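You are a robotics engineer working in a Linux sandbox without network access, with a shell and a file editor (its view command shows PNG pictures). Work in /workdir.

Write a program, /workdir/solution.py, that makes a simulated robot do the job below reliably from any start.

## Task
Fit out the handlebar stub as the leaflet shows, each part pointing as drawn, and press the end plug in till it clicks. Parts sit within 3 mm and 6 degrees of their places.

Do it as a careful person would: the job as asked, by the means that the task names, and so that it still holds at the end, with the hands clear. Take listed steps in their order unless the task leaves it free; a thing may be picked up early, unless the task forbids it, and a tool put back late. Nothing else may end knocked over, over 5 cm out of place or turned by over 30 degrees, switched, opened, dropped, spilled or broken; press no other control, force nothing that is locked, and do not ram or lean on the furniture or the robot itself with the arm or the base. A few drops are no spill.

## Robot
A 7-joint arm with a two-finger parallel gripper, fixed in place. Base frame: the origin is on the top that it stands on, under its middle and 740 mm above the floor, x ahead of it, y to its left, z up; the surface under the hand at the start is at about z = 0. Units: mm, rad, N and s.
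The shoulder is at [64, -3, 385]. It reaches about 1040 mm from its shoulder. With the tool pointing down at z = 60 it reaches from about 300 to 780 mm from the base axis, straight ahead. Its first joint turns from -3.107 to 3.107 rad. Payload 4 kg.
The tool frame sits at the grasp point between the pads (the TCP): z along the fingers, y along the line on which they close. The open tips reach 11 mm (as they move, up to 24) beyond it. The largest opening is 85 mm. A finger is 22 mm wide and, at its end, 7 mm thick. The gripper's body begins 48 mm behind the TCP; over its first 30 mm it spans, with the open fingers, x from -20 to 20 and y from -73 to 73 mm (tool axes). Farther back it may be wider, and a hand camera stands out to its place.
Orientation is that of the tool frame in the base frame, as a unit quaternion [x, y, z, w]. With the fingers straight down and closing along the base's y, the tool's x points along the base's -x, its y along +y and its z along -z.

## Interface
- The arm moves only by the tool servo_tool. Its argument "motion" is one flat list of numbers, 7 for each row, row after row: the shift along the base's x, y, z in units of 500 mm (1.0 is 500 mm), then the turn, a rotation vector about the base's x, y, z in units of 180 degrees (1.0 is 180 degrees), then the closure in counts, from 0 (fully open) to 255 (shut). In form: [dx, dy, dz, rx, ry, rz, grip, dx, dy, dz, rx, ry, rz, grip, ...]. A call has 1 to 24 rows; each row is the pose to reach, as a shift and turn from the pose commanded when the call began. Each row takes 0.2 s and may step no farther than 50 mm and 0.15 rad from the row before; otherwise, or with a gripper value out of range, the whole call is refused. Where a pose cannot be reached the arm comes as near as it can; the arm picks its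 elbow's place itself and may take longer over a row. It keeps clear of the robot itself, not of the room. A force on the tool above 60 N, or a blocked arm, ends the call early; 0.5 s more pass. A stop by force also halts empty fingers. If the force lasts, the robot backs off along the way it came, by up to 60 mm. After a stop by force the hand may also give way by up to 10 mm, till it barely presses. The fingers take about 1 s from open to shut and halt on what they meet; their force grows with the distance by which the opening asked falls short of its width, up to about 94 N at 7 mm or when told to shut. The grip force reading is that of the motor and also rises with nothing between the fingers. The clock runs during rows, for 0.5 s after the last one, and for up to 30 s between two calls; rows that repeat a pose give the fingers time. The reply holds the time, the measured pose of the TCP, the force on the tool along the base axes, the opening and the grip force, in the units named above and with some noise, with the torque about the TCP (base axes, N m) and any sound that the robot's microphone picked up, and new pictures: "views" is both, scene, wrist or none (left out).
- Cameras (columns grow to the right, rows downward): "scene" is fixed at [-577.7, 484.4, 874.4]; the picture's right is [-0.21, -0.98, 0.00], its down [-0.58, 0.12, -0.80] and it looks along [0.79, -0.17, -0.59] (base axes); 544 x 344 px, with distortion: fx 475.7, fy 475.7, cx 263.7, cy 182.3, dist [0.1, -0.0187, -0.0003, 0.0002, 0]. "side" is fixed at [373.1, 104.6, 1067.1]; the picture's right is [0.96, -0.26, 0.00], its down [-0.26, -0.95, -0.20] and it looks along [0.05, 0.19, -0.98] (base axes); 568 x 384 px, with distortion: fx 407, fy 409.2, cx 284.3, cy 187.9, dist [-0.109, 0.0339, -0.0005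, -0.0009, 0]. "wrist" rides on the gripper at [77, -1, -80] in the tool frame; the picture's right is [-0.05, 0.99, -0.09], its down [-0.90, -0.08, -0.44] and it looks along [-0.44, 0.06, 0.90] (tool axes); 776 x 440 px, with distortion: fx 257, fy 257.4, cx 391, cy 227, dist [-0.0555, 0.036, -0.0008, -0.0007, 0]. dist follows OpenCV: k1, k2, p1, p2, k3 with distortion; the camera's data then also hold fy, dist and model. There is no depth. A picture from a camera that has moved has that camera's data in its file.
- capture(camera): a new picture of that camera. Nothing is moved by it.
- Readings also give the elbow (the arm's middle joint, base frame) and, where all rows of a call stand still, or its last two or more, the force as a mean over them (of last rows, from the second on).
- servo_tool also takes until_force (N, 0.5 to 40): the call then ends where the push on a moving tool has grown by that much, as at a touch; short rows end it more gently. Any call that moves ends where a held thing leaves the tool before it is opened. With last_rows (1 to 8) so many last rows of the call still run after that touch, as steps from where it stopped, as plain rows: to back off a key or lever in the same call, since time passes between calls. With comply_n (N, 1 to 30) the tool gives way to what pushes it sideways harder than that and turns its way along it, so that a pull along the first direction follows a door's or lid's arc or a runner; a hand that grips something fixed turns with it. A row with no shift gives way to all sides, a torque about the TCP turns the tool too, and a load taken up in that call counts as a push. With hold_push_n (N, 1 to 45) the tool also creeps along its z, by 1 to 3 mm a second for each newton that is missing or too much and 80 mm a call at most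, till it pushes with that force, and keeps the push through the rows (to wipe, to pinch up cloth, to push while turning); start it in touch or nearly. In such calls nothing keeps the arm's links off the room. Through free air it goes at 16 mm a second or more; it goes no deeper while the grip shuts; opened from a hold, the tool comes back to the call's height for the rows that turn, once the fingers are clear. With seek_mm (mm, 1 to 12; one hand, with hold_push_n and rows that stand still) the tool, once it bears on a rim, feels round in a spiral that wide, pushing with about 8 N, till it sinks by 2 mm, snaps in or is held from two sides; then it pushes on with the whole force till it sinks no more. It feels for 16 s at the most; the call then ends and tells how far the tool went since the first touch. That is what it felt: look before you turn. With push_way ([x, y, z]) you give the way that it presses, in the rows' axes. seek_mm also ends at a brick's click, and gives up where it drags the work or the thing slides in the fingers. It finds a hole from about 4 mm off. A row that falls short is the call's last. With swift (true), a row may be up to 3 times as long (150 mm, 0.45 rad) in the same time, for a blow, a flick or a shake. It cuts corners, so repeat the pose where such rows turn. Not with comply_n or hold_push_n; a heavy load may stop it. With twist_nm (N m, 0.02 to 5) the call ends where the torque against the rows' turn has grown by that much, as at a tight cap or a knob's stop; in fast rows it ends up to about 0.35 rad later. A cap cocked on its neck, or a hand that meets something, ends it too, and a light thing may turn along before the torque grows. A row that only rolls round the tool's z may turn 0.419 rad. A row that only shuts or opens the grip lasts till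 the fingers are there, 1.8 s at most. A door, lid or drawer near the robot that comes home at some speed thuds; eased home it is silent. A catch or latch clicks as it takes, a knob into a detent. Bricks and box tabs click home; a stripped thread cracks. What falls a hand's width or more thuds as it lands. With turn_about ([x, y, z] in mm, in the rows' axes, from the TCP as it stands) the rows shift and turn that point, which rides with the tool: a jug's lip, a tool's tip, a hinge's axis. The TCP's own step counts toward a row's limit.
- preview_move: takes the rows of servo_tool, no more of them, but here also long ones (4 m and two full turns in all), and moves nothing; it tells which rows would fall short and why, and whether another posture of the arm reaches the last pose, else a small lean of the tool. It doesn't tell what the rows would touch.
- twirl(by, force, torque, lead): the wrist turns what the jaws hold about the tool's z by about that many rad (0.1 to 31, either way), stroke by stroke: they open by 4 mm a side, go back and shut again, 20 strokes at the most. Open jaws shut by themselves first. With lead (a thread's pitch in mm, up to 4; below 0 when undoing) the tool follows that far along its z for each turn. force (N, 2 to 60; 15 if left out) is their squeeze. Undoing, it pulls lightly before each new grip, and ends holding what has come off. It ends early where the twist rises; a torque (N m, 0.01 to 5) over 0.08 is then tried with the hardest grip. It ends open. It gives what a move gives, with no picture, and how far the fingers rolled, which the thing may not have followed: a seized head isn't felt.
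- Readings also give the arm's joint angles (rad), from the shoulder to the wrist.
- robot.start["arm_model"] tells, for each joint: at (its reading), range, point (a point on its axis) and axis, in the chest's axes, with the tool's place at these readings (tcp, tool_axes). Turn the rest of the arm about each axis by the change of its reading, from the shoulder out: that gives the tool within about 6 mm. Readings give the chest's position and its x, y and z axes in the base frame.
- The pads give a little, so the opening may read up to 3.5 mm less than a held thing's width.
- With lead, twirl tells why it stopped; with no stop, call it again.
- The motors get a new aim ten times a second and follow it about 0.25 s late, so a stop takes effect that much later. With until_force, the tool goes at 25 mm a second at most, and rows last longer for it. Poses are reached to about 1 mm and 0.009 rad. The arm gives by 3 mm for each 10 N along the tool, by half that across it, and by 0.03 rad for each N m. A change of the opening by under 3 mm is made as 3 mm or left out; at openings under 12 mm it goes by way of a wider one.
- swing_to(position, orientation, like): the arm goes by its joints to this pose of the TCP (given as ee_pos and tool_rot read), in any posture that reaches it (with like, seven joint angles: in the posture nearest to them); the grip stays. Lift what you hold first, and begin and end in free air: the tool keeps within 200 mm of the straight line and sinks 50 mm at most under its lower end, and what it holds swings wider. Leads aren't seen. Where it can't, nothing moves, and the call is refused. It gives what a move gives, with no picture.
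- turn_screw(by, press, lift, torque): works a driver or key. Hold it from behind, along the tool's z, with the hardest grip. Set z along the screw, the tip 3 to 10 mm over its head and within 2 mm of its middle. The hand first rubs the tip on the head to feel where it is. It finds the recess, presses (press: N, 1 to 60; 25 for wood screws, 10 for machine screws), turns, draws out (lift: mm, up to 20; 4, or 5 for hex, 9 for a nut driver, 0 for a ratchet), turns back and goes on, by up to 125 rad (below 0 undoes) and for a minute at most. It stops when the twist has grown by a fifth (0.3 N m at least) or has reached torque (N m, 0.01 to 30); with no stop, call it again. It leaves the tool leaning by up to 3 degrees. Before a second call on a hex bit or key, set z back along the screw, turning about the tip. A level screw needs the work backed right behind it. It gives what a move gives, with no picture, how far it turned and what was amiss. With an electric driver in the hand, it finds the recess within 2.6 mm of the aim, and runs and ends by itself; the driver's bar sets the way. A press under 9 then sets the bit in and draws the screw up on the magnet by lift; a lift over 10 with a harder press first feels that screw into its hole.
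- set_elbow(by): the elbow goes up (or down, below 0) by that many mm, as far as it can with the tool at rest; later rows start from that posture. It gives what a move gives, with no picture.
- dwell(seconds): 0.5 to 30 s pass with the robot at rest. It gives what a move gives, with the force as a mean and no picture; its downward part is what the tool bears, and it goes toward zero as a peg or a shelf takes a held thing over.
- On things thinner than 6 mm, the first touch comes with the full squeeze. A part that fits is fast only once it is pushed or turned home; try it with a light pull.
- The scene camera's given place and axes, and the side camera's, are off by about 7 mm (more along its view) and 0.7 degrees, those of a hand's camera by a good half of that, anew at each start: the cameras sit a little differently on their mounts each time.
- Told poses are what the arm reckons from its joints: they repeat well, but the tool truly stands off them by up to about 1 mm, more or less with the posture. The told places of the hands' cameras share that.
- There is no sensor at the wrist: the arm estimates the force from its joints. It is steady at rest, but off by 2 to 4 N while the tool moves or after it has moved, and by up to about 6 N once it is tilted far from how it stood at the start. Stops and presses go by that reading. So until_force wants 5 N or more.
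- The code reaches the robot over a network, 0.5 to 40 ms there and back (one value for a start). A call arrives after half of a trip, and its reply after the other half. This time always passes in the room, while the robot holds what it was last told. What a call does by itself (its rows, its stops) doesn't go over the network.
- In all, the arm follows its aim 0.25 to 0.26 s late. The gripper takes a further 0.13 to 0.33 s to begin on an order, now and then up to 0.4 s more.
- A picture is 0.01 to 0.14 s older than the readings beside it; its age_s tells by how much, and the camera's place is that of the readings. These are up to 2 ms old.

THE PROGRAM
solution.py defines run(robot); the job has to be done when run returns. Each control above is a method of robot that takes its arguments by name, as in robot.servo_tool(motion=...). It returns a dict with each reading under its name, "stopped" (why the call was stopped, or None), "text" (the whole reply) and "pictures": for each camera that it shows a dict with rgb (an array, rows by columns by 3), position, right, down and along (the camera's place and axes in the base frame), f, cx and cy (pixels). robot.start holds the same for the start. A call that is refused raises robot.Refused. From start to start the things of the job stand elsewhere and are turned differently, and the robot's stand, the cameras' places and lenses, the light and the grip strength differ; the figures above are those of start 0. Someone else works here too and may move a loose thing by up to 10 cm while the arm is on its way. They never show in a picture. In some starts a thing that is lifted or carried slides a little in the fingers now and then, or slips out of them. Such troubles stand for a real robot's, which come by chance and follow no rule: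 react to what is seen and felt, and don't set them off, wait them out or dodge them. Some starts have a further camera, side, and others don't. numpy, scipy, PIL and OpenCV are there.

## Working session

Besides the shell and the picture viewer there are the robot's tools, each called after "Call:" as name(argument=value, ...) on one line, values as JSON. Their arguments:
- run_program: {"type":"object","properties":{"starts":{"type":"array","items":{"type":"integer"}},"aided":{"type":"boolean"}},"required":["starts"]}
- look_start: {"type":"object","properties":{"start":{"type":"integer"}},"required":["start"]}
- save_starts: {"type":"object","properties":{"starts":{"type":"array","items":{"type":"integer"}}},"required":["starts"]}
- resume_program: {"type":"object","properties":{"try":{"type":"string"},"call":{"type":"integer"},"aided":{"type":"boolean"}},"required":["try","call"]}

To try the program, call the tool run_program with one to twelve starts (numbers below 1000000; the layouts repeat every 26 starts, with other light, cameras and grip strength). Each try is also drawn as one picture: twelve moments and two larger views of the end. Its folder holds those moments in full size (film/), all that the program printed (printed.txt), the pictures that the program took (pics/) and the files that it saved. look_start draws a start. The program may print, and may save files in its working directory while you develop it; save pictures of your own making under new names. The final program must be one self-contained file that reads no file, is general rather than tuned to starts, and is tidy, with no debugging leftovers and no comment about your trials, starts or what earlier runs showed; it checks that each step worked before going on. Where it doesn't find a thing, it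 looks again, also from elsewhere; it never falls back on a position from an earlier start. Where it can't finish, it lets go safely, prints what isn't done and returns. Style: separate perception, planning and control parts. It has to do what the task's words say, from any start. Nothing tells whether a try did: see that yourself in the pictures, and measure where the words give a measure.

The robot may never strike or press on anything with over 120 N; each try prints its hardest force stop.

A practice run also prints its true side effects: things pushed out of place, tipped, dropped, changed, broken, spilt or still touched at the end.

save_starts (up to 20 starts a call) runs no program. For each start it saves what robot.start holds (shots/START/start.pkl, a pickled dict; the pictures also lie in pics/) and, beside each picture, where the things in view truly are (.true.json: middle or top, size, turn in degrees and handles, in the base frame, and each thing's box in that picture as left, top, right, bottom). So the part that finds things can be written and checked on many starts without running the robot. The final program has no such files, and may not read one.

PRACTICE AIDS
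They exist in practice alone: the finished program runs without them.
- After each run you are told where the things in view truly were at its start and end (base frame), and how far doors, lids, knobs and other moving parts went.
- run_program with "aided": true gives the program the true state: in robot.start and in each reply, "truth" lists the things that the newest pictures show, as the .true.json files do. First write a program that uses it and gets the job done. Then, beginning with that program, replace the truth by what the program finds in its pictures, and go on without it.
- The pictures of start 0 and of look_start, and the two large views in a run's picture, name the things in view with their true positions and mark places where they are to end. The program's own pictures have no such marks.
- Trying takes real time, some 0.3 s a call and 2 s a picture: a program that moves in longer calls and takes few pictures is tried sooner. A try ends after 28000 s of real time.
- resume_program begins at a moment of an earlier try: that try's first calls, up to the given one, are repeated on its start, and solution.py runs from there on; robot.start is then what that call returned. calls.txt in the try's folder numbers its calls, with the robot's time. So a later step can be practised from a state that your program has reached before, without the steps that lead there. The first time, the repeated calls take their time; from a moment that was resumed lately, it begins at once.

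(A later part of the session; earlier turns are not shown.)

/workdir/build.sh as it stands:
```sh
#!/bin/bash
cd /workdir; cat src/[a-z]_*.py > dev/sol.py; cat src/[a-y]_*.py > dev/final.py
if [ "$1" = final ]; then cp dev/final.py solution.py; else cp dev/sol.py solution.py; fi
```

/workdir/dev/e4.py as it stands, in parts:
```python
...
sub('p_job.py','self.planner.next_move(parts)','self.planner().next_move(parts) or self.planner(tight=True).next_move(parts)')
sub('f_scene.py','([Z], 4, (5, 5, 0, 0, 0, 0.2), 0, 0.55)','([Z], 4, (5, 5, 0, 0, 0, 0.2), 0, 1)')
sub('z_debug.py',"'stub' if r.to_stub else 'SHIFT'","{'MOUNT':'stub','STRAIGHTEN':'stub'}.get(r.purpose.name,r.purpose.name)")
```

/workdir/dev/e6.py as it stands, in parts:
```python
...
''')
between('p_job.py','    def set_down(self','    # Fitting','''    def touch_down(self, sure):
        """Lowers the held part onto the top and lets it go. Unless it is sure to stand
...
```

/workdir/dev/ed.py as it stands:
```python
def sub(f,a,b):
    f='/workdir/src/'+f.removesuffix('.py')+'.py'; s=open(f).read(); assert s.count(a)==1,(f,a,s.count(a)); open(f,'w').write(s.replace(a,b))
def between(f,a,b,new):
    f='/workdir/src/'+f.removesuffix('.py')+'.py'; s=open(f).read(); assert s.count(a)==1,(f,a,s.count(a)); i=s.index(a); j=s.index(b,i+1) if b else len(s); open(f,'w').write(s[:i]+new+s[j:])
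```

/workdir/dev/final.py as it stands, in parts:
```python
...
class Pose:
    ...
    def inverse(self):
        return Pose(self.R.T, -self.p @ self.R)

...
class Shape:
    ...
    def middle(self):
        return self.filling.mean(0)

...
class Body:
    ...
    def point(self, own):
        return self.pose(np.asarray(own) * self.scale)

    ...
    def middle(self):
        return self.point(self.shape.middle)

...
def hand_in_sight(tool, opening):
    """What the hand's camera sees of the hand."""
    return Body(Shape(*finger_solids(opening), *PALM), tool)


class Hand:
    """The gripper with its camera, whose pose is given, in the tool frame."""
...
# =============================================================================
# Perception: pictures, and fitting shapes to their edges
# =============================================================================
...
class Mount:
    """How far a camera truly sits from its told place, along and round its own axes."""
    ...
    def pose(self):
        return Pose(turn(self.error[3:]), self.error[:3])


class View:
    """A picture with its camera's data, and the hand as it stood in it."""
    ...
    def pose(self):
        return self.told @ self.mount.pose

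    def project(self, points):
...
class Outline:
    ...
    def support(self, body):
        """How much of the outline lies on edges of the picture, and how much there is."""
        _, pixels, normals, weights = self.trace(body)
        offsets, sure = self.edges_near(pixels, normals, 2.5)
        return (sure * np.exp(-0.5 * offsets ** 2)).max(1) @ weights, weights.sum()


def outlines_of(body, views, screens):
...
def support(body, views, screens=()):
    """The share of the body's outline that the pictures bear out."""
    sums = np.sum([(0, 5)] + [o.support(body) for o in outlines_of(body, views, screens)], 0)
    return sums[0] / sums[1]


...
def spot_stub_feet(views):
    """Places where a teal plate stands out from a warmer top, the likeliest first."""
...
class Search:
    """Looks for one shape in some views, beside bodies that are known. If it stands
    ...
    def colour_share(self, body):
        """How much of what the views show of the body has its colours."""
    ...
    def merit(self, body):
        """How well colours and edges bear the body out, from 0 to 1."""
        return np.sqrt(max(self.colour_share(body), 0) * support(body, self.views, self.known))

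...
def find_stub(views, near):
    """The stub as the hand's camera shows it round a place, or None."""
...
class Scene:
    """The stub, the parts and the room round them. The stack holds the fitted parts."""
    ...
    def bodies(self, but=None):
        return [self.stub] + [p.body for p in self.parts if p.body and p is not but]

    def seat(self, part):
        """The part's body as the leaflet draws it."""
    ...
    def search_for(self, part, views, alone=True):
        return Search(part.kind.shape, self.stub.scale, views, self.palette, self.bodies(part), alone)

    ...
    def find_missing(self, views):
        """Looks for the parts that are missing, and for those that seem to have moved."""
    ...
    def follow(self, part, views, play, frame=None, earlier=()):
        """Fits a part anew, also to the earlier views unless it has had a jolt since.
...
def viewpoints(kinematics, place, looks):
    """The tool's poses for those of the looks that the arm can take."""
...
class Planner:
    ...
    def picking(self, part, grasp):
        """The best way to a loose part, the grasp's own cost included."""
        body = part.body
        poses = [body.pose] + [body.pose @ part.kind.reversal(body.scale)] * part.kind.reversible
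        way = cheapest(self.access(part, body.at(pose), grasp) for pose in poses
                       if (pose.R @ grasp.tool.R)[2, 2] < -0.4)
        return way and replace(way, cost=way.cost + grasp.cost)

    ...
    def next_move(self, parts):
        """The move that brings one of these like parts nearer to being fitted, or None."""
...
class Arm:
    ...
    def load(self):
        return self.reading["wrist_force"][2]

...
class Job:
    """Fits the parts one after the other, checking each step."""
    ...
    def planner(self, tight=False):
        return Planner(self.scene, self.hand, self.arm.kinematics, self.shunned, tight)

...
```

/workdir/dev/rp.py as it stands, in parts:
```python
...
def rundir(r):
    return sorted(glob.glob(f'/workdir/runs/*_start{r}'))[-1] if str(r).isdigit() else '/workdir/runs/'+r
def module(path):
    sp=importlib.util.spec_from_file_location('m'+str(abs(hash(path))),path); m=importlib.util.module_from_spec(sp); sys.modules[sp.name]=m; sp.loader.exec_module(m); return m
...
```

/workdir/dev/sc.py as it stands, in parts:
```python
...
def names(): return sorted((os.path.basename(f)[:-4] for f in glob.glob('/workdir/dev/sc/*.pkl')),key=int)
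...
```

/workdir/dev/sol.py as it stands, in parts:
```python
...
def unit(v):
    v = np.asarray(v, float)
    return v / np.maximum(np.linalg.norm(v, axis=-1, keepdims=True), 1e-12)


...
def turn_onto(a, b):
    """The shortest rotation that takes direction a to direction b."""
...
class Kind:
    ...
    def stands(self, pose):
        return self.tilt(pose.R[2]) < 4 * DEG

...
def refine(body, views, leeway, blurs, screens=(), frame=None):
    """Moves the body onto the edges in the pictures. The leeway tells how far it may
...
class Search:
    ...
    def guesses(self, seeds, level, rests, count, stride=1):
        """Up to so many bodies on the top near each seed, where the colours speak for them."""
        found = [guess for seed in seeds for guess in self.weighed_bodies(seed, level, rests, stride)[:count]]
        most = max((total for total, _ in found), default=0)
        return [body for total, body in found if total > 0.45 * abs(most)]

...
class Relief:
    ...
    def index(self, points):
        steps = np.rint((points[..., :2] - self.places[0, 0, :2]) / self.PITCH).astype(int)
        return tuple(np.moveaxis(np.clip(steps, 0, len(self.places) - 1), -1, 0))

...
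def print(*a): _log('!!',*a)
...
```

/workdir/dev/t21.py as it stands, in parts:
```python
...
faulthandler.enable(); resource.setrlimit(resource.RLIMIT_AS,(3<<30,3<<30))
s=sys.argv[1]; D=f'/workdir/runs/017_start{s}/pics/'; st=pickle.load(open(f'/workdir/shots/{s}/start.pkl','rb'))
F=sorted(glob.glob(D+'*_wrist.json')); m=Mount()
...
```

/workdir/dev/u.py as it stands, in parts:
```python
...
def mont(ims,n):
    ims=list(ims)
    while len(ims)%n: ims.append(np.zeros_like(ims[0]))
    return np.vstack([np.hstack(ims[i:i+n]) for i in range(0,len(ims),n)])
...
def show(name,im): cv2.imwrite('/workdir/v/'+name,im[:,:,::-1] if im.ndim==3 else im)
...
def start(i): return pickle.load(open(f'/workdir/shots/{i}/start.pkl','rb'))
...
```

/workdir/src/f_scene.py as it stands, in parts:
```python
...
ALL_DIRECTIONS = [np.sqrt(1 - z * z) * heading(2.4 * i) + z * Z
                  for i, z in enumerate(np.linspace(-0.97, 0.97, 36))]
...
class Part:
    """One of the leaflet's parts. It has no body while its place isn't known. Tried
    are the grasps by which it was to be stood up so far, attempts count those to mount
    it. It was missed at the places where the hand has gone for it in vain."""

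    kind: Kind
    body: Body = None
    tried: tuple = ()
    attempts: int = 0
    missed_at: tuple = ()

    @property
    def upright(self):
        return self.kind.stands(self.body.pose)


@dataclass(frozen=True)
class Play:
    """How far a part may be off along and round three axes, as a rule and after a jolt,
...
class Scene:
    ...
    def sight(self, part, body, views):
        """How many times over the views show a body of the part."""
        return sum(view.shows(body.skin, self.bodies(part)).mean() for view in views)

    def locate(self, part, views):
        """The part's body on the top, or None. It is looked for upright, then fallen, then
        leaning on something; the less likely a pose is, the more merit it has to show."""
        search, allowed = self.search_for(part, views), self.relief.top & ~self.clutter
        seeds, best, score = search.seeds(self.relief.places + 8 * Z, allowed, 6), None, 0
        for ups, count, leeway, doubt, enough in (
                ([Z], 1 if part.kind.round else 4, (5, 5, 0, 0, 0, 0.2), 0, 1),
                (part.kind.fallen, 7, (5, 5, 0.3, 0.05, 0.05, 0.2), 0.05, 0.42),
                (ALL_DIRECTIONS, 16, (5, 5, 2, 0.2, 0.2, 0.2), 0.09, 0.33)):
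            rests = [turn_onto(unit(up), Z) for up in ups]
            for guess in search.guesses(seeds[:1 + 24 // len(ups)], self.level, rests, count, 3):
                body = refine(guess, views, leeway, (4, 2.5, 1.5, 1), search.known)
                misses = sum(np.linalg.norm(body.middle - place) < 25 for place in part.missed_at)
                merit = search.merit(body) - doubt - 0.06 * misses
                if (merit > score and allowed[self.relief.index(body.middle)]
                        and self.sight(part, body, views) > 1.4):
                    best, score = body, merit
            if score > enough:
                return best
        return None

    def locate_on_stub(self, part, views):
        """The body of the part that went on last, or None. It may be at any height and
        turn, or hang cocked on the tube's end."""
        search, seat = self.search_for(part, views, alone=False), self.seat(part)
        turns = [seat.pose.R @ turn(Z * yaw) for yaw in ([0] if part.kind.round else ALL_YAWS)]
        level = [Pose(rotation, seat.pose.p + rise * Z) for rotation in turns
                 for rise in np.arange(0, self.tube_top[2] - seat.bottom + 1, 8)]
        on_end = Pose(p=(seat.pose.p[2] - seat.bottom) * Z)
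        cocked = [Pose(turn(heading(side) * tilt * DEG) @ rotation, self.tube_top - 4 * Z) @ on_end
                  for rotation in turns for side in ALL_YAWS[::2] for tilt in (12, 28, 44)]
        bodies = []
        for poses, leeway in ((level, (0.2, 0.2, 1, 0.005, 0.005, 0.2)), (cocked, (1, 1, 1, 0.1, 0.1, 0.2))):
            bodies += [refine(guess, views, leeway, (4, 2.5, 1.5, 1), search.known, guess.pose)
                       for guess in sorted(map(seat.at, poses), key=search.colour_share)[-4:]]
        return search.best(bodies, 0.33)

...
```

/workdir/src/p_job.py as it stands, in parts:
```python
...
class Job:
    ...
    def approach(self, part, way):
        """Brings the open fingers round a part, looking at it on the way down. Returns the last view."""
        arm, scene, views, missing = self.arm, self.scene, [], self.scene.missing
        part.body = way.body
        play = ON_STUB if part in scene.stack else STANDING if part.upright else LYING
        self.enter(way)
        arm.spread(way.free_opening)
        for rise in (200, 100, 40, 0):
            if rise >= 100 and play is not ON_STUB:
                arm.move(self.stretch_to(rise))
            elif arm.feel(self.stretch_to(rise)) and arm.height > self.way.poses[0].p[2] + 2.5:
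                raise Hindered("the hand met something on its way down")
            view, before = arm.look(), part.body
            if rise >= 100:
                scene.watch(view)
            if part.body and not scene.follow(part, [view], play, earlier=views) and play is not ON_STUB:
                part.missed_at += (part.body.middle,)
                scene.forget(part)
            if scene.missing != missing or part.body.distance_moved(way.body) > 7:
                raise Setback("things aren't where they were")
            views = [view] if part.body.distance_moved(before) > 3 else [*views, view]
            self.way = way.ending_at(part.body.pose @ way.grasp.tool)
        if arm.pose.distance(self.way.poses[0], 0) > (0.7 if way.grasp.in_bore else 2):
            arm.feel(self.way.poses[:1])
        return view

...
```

```bash
cd /workdir; cat > dev/fp.py <<'E'
"""views from the pictures of a run of the final program"""
from rp import *
import json,re
def loader(M,run):
    d=rundir(run); s=int(d.split('start')[1]); st=pickle.load(open(f'/workdir/shots/{s}/start.pkl','rb'))
    job=M.Job(type('R',(),{'start':st})); mount=job.arm.mount
    cam=job.arm.pose.inverse()@M.View(st['pictures']['wrist'],mount).told
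    N=sorted(int(re.findall(r'(\d+)_wrist',f)[0]) for f in glob.glob(d+'/pics/*_wrist.png'))
    def view(n,opening=85.2):
        p=json.load(open(f'{d}/pics/{n:03d}_wrist.json')); p['rgb']=cv2.imread(f'{d}/pics/{n:03d}_wrist.png')[...,::-1]
        v=M.View(p,mount); v.hand=M.hand_in_sight(v.told@cam.inverse(),opening); return v
    return job,[n for n in N if n],view
def scene(M,job,N,view,n=9):
    spots=M.spot_stub_feet([M.View(p,M.Mount()) for p in job.arm.reading['pictures'].values()])
    stub=M.find_stub([view(k) for k in N[:2]],spots[0])
    n=len(M.viewpoints(job.arm.kinematics,stub.pose.p,M.SURVEY))
    V=[view(k) for k in N[2:2+n]]; job.scene=M.Scene(stub,V); job.hand=M.Hand(V[0].hand.pose.inverse()@V[0].pose); return job.scene
def crops(V,p,r=40,size=300,bodies=(),M=None,names=None):
    ims=[]
    for i,v in enumerate(V):
        c=v.project(np.array(p,float)); k=size/2/r
        A=np.array([[k,0,size/2-k*c[0]],[0,k,size/2-k*c[1]]]); im=cv2.warpAffine((255*(v.rgb/255.)**0.7).astype(np.uint8),A,(size,size),flags=cv2.INTER_CUBIC)
        for b in bodies:
            for o in M.outlines_of(b,[v],[]):
                for q in v.project(b.point(o.points)): cv2.circle(im,tuple(np.int32(np.round(A@[*q,1])).tolist()),0,(0,255,0),-1)
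        if names: cv2.putText(im,str(names[i]),(4,16),0,0.5,(255,255,0),1)
        ims.append(im)
    return ims
E
cat > dev/t100.py <<'E'
from fp import *
M=module('/workdir/dev/final.py'); job,N,view=loader(M,'085_start78'); sc=scene(M,job,N,view)
for p in sc.parts[:-1]: sc.stack.append(p); p.body=sc.seat(p)
plug=sc.parts[-1]; plug.body=None
ns=[540,544,547,554,556,558,560,567,580,582,584,586,597,601,604,611]
show('a.jpg',mont(crops([view(n) for n in ns],(317,340,16),names=ns,r=50),4))
print(sc.level,sc.stub.scale,sc.stub.pose.p)
E
cd dev; python t100.py; grep -n "def show" -A4 u.py
```

```text
-0.4021349820020932 0.9399455295654143 [370.5711933  320.75269188  -0.40213498]
11:def show(name,im): cv2.imwrite('/workdir/v/'+name,im[:,:,::-1] if im.ndim==3 else im)
12-def warp(c,P):
13-    uv=proj(c,P).astype(np.float32); return cv2.remap(c['rgb'],uv[...,0],uv[...,1],cv2.INTER_CUBIC)
14-def ray(c,uv):
15-    K=np.array([[c['f'],0,c['cx']],[0,c['fy'],c['cy']],[0,0,1]])
```

View /workdir/v/a.jpg

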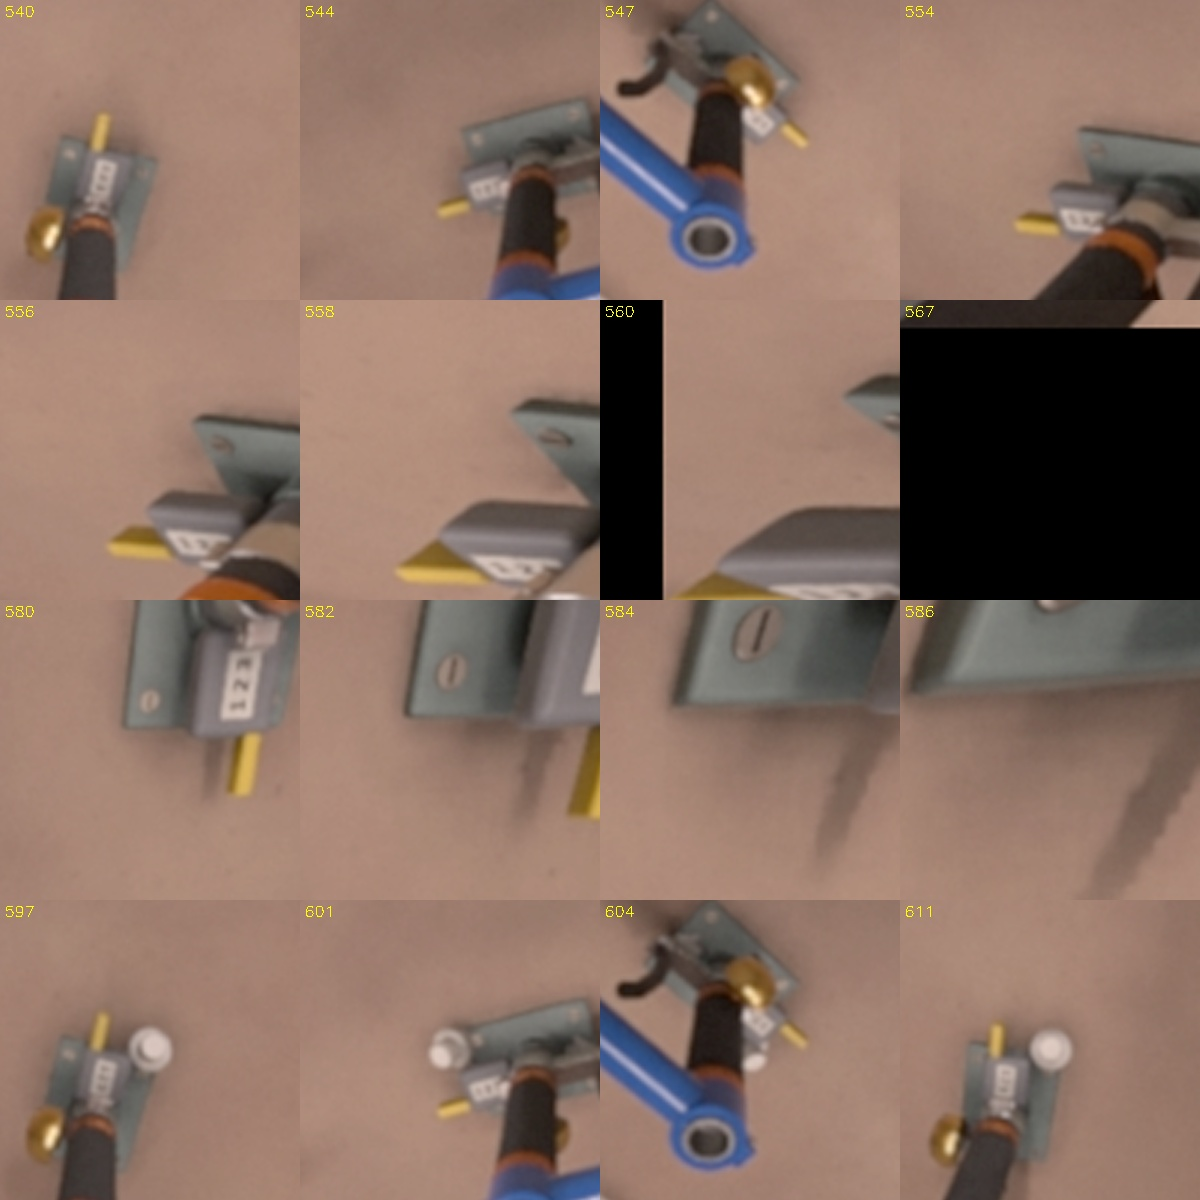

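```bash
cd /workdir; cat > dev/t100.py <<'E'
from fp import *
M=module('/workdir/dev/final.py'); job,N,view=loader(M,'085_start78'); sc=scene(M,job,N,view)
for p in sc.parts[:-1]: sc.stack.append(p); p.body=sc.seat(p)
plug=sc.parts[-1]; plug.body=None
B=lambda b: b and (b.middle.round(1),b.pose.R[2].round(2),round(b.bottom,1))
ims=[]
for S,A in (([611,614,617,620],[627,629,631,633]),([639,642,645,648],[655,657,659,661]),([666,670,673,676],[683,685,687,689]),([694,697,700,704],[711,713,715,717])):
    V=[view(n) for n in S]; plug.body=None; sc.find_missing(V); print(S,B(plug.body),plug.body and round(sc.search_for(plug,V).merit(plug.body),2))
    mv=job.planner().next_move([plug]); print(mv.purpose,mv.picking.opening,mv.picking.grasp.width)
    vs=[]
    for n in A:
        v=view(n,mv.picking.opening); ok=sc.follow(plug,[v],M.LYING,earlier=vs); vs.append(v); print(' ',n,ok,B(plug.body),round(M.support(plug.body,[v],sc.bodies(plug)),2))
        ims+=crops([v],plug.body.middle,r=30*203/np.linalg.norm(v.pose.p-plug.body.middle),bodies=[plug.body],M=M,names=[n])
    plug.missed_at+=(plug.body.middle,)
show('a.jpg',mont(ims,4))
E
cd dev; python t100.py
```

```text
[611, 614, 617, 620] (array([317.3, 340.6,  12.9]), array([-0., -0.,  1.]), np.float64(-0.1)) 0.69
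Purpose.MOUNT 44.3184748278316 26.3184748278316
  627 True (array([316.6, 341.5,  12.8]), array([-0., -0.,  1.]), np.float64(-0.2)) 0.63
  629 True (array([316.8, 341.6,  12.7]), array([-0.01, -0.  ,  1.  ]), np.float64(-0.4)) 0.5
  631 True (array([316.8, 341.1,  12.5]), array([-0.02, -0.  ,  1.  ]), np.float64(-0.7)) 0.37
  633 False (array([316.8, 341.1,  12.5]), array([-0.02, -0.  ,  1.  ]), np.float64(-0.7)) 0.2
[639, 642, 645, 648] (array([317.1, 340.2,  12.9]), array([-0., -0.,  1.]), np.float64(-0.1)) 0.68
Purpose.MOUNT 44.3184748278316 26.3184748278316
  655 True (array([316.8, 341.5,  12.8]), array([-0., -0.,  1.]), np.float64(-0.2)) 0.62
  657 True (array([316.9, 341.5,  12.7]), array([-0.01,  0.  ,  1.  ]), np.float64(-0.4)) 0.51
  659 True (array([316.8, 341.1,  12.4]), array([-0.02,  0.01,  1.  ]), np.float64(-0.7)) 0.37
  661 False (array([316.8, 341.1,  12.4]), array([-0.02,  0.01,  1.  ]), np.float64(-0.7)) 0.19
[666, 670, 673, 676] (array([317.2, 340.4,  12.9]), array([-0., -0.,  1.]), np.float64(-0.1)) 0.68
Purpose.MOUNT 44.3184748278316 26.3184748278316
  683 True (array([316.9, 341.3,  12.8]), array([-0., -0.,  1.]), np.float64(-0.2)) 0.57
  685 True (array([317. , 341.3,  12.7]), array([-0.01, -0.  ,  1.  ]), np.float64(-0.4)) 0.48
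  687 True (array([316.8, 341. ,  12.5]), array([-0.02,  0.  ,  1.  ]), np.float64(-0.7)) 0.38
  689 False (array([316.8, 341. ,  12.5]), array([-0.02,  0.  ,  1.  ]), np.float64(-0.7)) 0.21
[694, 697, 700, 704] (array([317.2, 340.3,  12.9]), array([-0., -0.,  1.]), np.float64(-0.1)) 0.7
Purpose.MOUNT 44.3184748278316 26.3184748278316
  711 True (array([316.8, 341.2,  12.8]), array([-0., -0.,  1.]), np.float64(-0.2)) 0.61
  713 True (array([317. , 341.3,  12.7]), array([-0.01,  0.  ,  1.  ]), np.float64(-0.4)) 0.47
  715 True (array([317.2, 341.1,  12.4]), array([-0.02,  0.01,  1.  ]), np.float64(-0.7)) 0.36
  717 False (array([317.2, 341.1,  12.4]), array([-0.02,  0.01,  1.  ]), np.float64(-0.7)) 0.15
```

View /workdir/v/a.jpg

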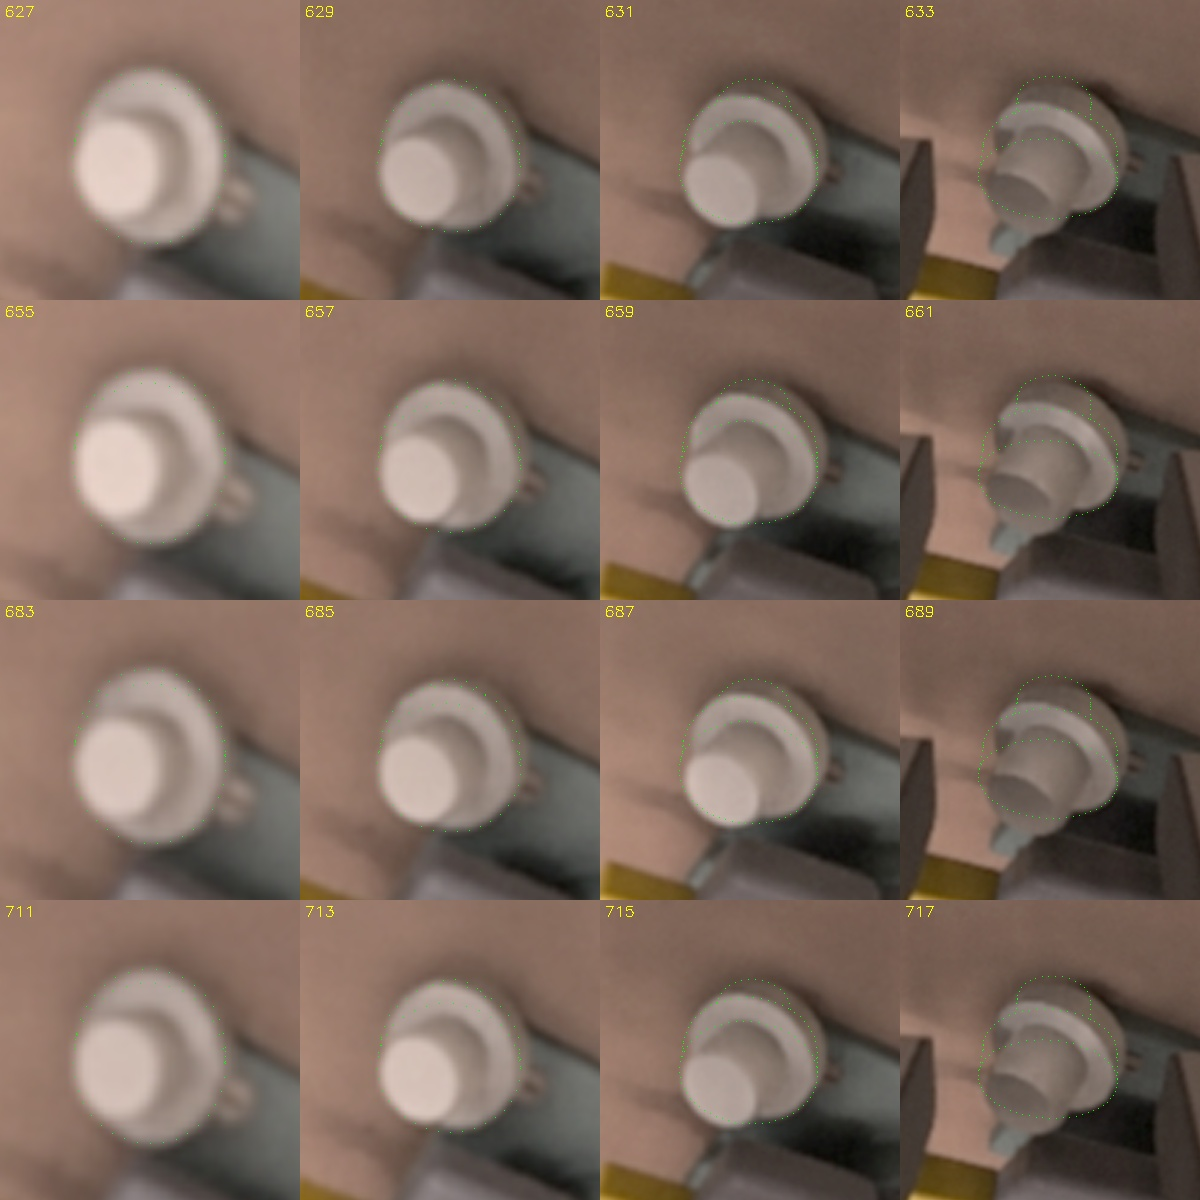

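```bash
cd /workdir; python - <<'E'
import cv2,numpy as np,sys
sys.path.insert(0,'dev')
from u import mont,show
ims=[]
for n in (554,556,558,560,567,580,584,586):
    im=cv2.imread(f'runs/085_start78/pics/{n:03d}_wrist.png')[...,::-1]; im=(255*(im/255.)**0.7).astype(np.uint8)
    im=cv2.resize(im[100:340,260:500],(320,320),interpolation=cv2.INTER_CUBIC); cv2.putText(im,str(n),(4,16),0,0.6,(255,255,0),2); ims.append(im)
show('a.jpg',mont(ims,4))
E
sed -n 586,600p runs/085_start78/calls.txt; head -30 dev/falls.py; grep -l "locate" dev/t*.py
```

```text
586 1446.6 s servo_tool
587 1449.5 s swing_to
588 1452.5 s swing_to
589 1453.2 s servo_tool
590 1465.1 s swing_to
591 1468.1 s swing_to
592 1471.0 s swing_to
593 1474.0 s swing_to
594 1475.9 s servo_tool
595 1477.2 s servo_tool
596 1477.9 s servo_tool
597 1479.6 s servo_tool
598 1480.3 s servo_tool
599 1484.3 s servo_tool
600 1485.0 s servo_tool
"""how far fallen parts travelled, by height of the fall"""
import glob,re,os,numpy as np
rows=[]
for d in sorted(glob.glob('/workdir/runs/0*')):
    if not os.path.exists(d+'/log.txt'): continue
    held=None; name=None; pend=None
    for l in open(d+'/log.txt'):
        m=re.match(r'PLAN (?:\w+ )?(\w+) (stub|SHIFT|DRAG|top|\[)',l)
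        if m: name=m[1]
        m=re.search(r'locate (?:\w+ )?(\w+) (None|\[(.*?), (.*?),)',l)
        if m and pend:
            if m[2]!='None': rows.append((m[1],pend[2],np.hypot(float(m[3])-pend[0],float(m[4])-pend[1]),os.path.basename(d))); pend=None
            else: name=m[1]
        m=re.search(r'#(\d+) (\d+)s (\w+).*-> \[(.*?), (.*?), (.*?)\] F .* w (\S+) (\S+)',l)
        if not m: continue
        x,y,z,w,f=map(float,m.groups()[3:])
        if held is None and f>1.5 and w>1: held=z
        elif held and (f<0.5 or w<1):
            if 'left the tool' in l: pend=(x,y,z-held)
            held=None
    if pend: rows.append((str(name),pend[2],-1,os.path.basename(d)))
for k in sorted({r[0] for r in rows}):
    print(k,' '.join(f"{r[1]:.0f}>{r[2]:.0f}"+(f"({r[3]})" if r[2]<0 else '') for r in sorted(rows,key=lambda r:r[1]) if r[0]==k))
dev/t19.py
dev/t22.py
dev/t29.py
dev/t30.py
dev/t43.py
dev/t51.py
dev/t60.py
```

View /workdir/v/a.jpg

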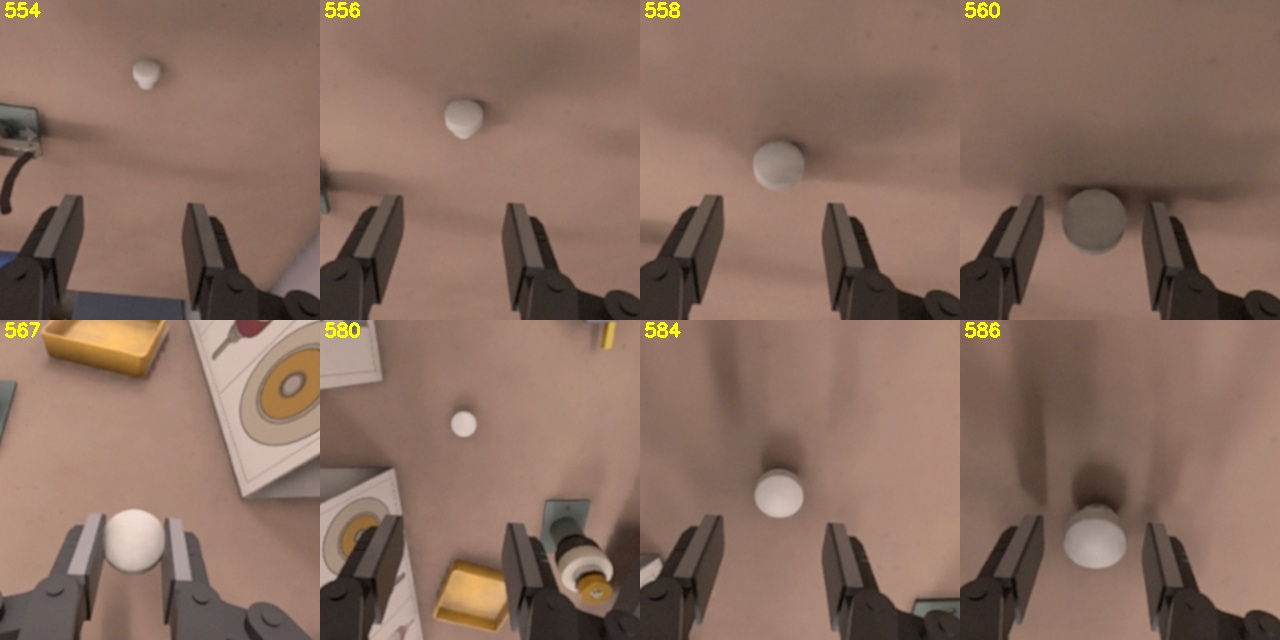

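```bash
cd /workdir; python - <<'E'
import sys; sys.path.insert(0,'/workdir/dev')
from ed import *
sub('f_scene.py','''    it. It was missed at the places where the hand has gone for it in vain."""''','''    it. It was missed at the places where the hand has gone for it in vain; the close
    view that showed this is kept for the next search."""''')
sub('f_scene.py','''    missed_at: tuple = ()
''','''    missed_at: tuple = ()
    close_views: tuple = ()
''')
between('f_scene.py','    def locate(self, part, views):','    def locate_on_stub(','''    def locate(self, part, views):
        """The part's body on the top, or None. It is looked for upright and fallen; in doubt
        also leaning on something. The less likely a pose is, the more merit it has to show."""
        views, part.close_views = [*views, *part.close_views], ()
        search, allowed = self.search_for(part, views), self.relief.top & ~self.clutter
        seeds, best, score = search.seeds(self.relief.places + 8 * Z, allowed, 6), None, 0.33
        for ups, count, leeway, doubt in (([Z], 1 if part.kind.round else 4, (5, 5, 0, 0, 0, 0.2), 0),
                                          (part.kind.fallen, 7, (5, 5, 0.3, 0.05, 0.05, 0.2), 0.05),
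                                          (ALL_DIRECTIONS, 16, (5, 5, 2, 0.2, 0.2, 0.2), 0.09)):
            if ups is ALL_DIRECTIONS and score > 0.42 and not part.misses_near(best):
                break
            rests = [turn_onto(unit(up), Z) for up in ups]
            for guess in search.guesses(seeds[:1 + 24 // len(ups)], self.level, rests, count, 3):
                body = refine(guess, views, leeway, (4, 2.5, 1.5, 1), search.known)
                merit = search.merit(body) - doubt - 0.06 * part.misses_near(body)
                if (merit > score and allowed[self.relief.index(body.middle)]
                        and self.sight(part, body, views) > 1.4):
                    best, score = body, merit
        return best

''')
sub('f_scene.py','''        return self.kind.stands(self.body.pose)
''','''        return self.kind.stands(self.body.pose)

    def misses_near(self, body):
        return sum(np.linalg.norm(body.middle - place) < 25 for place in self.missed_at)
''')
sub('p_job.py','''                part.missed_at += (part.body.middle,)
''','''                part.missed_at, part.close_views = (*part.missed_at, part.body.middle), (view,)
''')
E
./build.sh; cat dev/ed.py; grep -n "def locate" -A24 src/f_scene.py | head -50
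cd dev; sed -i 's/    plug.missed_at+=(plug.body.middle,)/    plug.missed_at+=(plug.body.middle,); plug.close_views=(v,)/; s/view(n,mv.picking.opening)/view(n,44.3)/' t100.py; sed -i 's/print(mv.purpose,mv.picking.opening,mv.picking.grasp.width)/print(mv and (mv.purpose,mv.picking.opening,mv.picking.grasp.width))/' t100.py; time python t100.py
```

```text
def sub(f,a,b):
    f='/workdir/src/'+f.removesuffix('.py')+'.py'; s=open(f).read(); assert s.count(a)==1,(f,a,s.count(a)); open(f,'w').write(s.replace(a,b))
def between(f,a,b,new):
    f='/workdir/src/'+f.removesuffix('.py')+'.py'; s=open(f).read(); assert s.count(a)==1,(f,a,s.count(a)); i=s.index(a); j=s.index(b,i+1) if b else len(s); open(f,'w').write(s[:i]+new+s[j:])
154:    def locate(self, part, views):
155-        """The part's body on the top, or None. It is looked for upright and fallen; in doubt
156-        also leaning on something. The less likely a pose is, the more merit it has to show."""
157-        views, part.close_views = [*views, *part.close_views], ()
158-        search, allowed = self.search_for(part, views), self.relief.top & ~self.clutter
159-        seeds, best, score = search.seeds(self.relief.places + 8 * Z, allowed, 6), None, 0.33
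160-        for ups, count, leeway, doubt in (([Z], 1 if part.kind.round else 4, (5, 5, 0, 0, 0, 0.2), 0),
161-                                          (part.kind.fallen, 7, (5, 5, 0.3, 0.05, 0.05, 0.2), 0.05),
162-                                          (ALL_DIRECTIONS, 16, (5, 5, 2, 0.2, 0.2, 0.2), 0.09)):
163-            if ups is ALL_DIRECTIONS and score > 0.42 and not part.misses_near(best):
164-                break
165-            rests = [turn_onto(unit(up), Z) for up in ups]
166-            for guess in search.guesses(seeds[:1 + 24 // len(ups)], self.level, rests, count, 3):
167-                body = refine(guess, views, leeway, (4, 2.5, 1.5, 1), search.known)
168-                merit = search.merit(body) - doubt - 0.06 * part.misses_near(body)
169-                if (merit > score and allowed[self.relief.index(body.middle)]
170-                        and self.sight(part, body, views) > 1.4):
171-                    best, score = body, merit
172-        return best
173-
174:    def locate_on_stub(self, part, views):
175-        """The body of the part that went on last, or None. It may be at any height and
176-        turn, or hang cocked on the tube's end."""
177-        search, seat = self.search_for(part, views, alone=False), self.seat(part)
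178-        turns = [seat.pose.R @ turn(Z * yaw) for yaw in ([0] if part.kind.round else ALL_YAWS)]
179-        level = [Pose(rotation, seat.pose.p + rise * Z) for rotation in turns
180-                 for rise in np.arange(0, self.tube_top[2] - seat.bottom + 1, 8)]
181-        on_end = Pose(p=(seat.pose.p[2] - seat.bottom) * Z)
182-        cocked = [Pose(turn(heading(side) * tilt * DEG) @ rotation, self.tube_top - 4 * Z) @ on_end
183-                  for rotation in turns for side in ALL_YAWS[::2] for tilt in (12, 28, 44)]
184-        bodies = []
185-        for poses, leeway in ((level, (0.2, 0.2, 1, 0.005, 0.005, 0.2)), (cocked, (1, 1, 1, 0.1, 0.1, 0.2))):
186-            bodies += [refine(guess, views, leeway, (4, 2.5, 1.5, 1), search.known, guess.pose)
187-                       for guess in sorted(map(seat.at, poses), key=search.colour_share)[-4:]]
188-        return search.best(bodies, 0.33)
189-
190-    def find_missing(self, views):
191-        """Looks for the parts that are missing, and for those that seem to have moved."""
192-        for view in views:
193-            self.relief.carve(view, self.palette)
194-        moved = [part for part in self.loose if self.sight(part, part.body, views) > 1.5
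195-                 and support(part.body, views, self.bodies(part)) < 0.35]
196-        plainest_last = BAR_END, RING, GRIP, SHIFTER, BELL, PLUG, LEVER
197-        for part in sorted(self.missing + moved, key=lambda p: plainest_last.index(p.kind)):
198-            part.body = self.locate(part, views) or part.body
[611, 614, 617, 620] (array([317.3, 340.6,  12.9]), array([-0., -0.,  1.]), np.float64(-0.1)) 0.69
(<Purpose.MOUNT: 1>, np.float64(44.3184748278316), np.float64(26.3184748278316))
  627 True (array([316.6, 341.5,  12.8]), array([-0., -0.,  1.]), np.float64(-0.2)) 0.63
  629 True (array([316.8, 341.6,  12.7]), array([-0.01, -0.  ,  1.  ]), np.float64(-0.4)) 0.5
  631 True (array([316.8, 341.1,  12.5]), array([-0.02, -0.  ,  1.  ]), np.float64(-0.7)) 0.37
  633 False (array([316.8, 341.1,  12.5]), array([-0.02, -0.  ,  1.  ]), np.float64(-0.7)) 0.2
[639, 642, 645, 648] (array([316.5, 340.3,  12.9]), array([-0.,  0.,  1.]), np.float64(-0.1)) 0.66
(<Purpose.MOUNT: 1>, np.float64(44.3184748278316), np.float64(26.3184748278316))
  655 True (array([316.7, 341.5,  12.8]), array([-0., -0.,  1.]), np.float64(-0.2)) 0.62
  657 True (array([316.9, 341.4,  12.7]), array([-0.01, -0.  ,  1.  ]), np.float64(-0.4)) 0.52
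  659 True (array([316.8, 341.1,  12.4]), array([-0.02,  0.  ,  1.  ]), np.float64(-0.7)) 0.38
  661 False (array([316.8, 341.1,  12.4]), array([-0.02,  0.  ,  1.  ]), np.float64(-0.7)) 0.19
[666, 670, 673, 676] None NoneTraceback (most recent call last):
  File "/workdir/dev/t100.py", line 9, in <module>
    mv=job.planner().next_move([plug]); print(mv and (mv.purpose,mv.picking.opening,mv.picking.grasp.width))
  File "/workdir/dev/final.py", line 2013, in next_move
    if part.upright and promising and not placing.blockers:
       ^^^^^^^^^^^^
  File "/workdir/dev/final.py", line 1171, in upright
    return self.kind.stands(self.body.pose)
                            ^^^^^^^^^^^^^^
AttributeError: 'NoneType' object has no attribute 'pose'

real	0m48.013s
user	0m48.593s
sys	0m0.851s
```

```bash
cd /workdir; cat > dev/t101.py <<'E'
from fp import *
M=module('/workdir/dev/final.py'); job,N,view=loader(M,'085_start78'); sc=scene(M,job,N,view)
for p in sc.parts[:-1]: sc.stack.append(p); p.body=sc.seat(p)
plug=sc.parts[-1]; plug.body=None
B=lambda b: b and f"{b.middle.round(1)} {b.pose.R[2].round(2)} {b.bottom:.1f}"
V=[view(n) for n in [639,642,645,648]]; c=view(633,44.3); plug.close_views=(c,)
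R=[]
mer=M.Search.merit
def merit(s,b):
    m=mer(s,b); R.append((m,b,s)); return m-0.3
M.Search.merit=merit
sc.find_missing(V)
R.sort(key=lambda r:-r[0]); ims=[]
for m,b,s in R[:14]:
    print(f'{m:.2f}',B(b),f'col {s.colour_share(b):.2f} sup',[round(float(M.support(b,[v],s.known)),2) for v in s.views])
for m,b,s in [R[0]]+[r for r in R if r[1].pose.R[2,2]<-0.5][:1]:
    for v in s.views: ims+=crops([v],b.middle,r=30*203/np.linalg.norm(v.pose.p-b.middle),bodies=[b],M=M,size=250)
import copy
for v,e in zip(s.views,s.evidence):
    w=copy.copy(v); w.rgb=np.uint8(np.dstack([np.clip(e['white']*127+128,0,255)]*3)); ims+=crops([w],b.middle,r=30*203/np.linalg.norm(v.pose.p-b.middle),size=250)
show('a.jpg',mont(ims,5))
E
cd dev; python t101.py
```

```text
0.54 [318.7 339.1  13.6] [-0.26 -0.37  0.89] -1.5 col 0.62 sup [0.71, 0.42, 0.4, 0.47, 0.34]
0.51 [318.  339.8  10. ] [0.28 0.47 0.84] -5.1 col 0.59 sup [0.47, 0.53, 0.3, 0.37, 0.39]
0.51 [317.6 337.6  12.1] [-0.47  0.09  0.88] -3.1 col 0.63 sup [0.59, 0.51, 0.41, 0.42, 0.27]
0.50 [317.5 337.   12.8] [-0.34 -0.39  0.86] -2.3 col 0.64 sup [0.42, 0.45, 0.38, 0.4, 0.32]
0.50 [317.5 337.   12.9] [-0.14  0.5   0.85] -2.2 col 0.64 sup [0.41, 0.45, 0.38, 0.39, 0.32]
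0.50 [316.7 339.5  12.8] [0.   0.19 0.98] -1.5 col 0.62 sup [0.59, 0.5, 0.45, 0.54, 0.22]
0.49 [316.5 339.5  12.6] [-0.15  0.05  0.99] -1.5 col 0.61 sup [0.63, 0.5, 0.46, 0.53, 0.22]
0.47 [317.2 339.9  11.7] [-0.48  0.52  0.71] -3.0 col 0.58 sup [0.36, 0.48, 0.28, 0.32, 0.36]
0.47 [319.5 338.6  14.1] [ 0.63 -0.61  0.48] 1.1 col 0.66 sup [0.5, 0.25, 0.2, 0.27, 0.32]
0.47 [316.5 340.3  12.9] [-0.  0.  1.] -0.1 col 0.56 sup [0.71, 0.51, 0.47, 0.48, 0.2]
0.47 [318.  341.5  13.5] [ 0.42 -0.54  0.73] -1.3 col 0.66 sup [0.51, 0.34, 0.3, 0.51, 0.19]
0.45 [315.7 340.4  16.4] [0.43 0.01 0.9 ] 1.4 col 0.62 sup [0.42, 0.34, 0.44, 0.5, 0.17]
0.42 [317.8 340.7  14.7] [ 0.83 -0.3   0.46] 1.8 col 0.58 sup [0.27, 0.23, 0.26, 0.32, 0.29]
0.41 [317.5 337.9  13. ] [1. 0. 0.] -0.2 col 0.60 sup [0.29, 0.27, 0.24, 0.29, 0.26]
```

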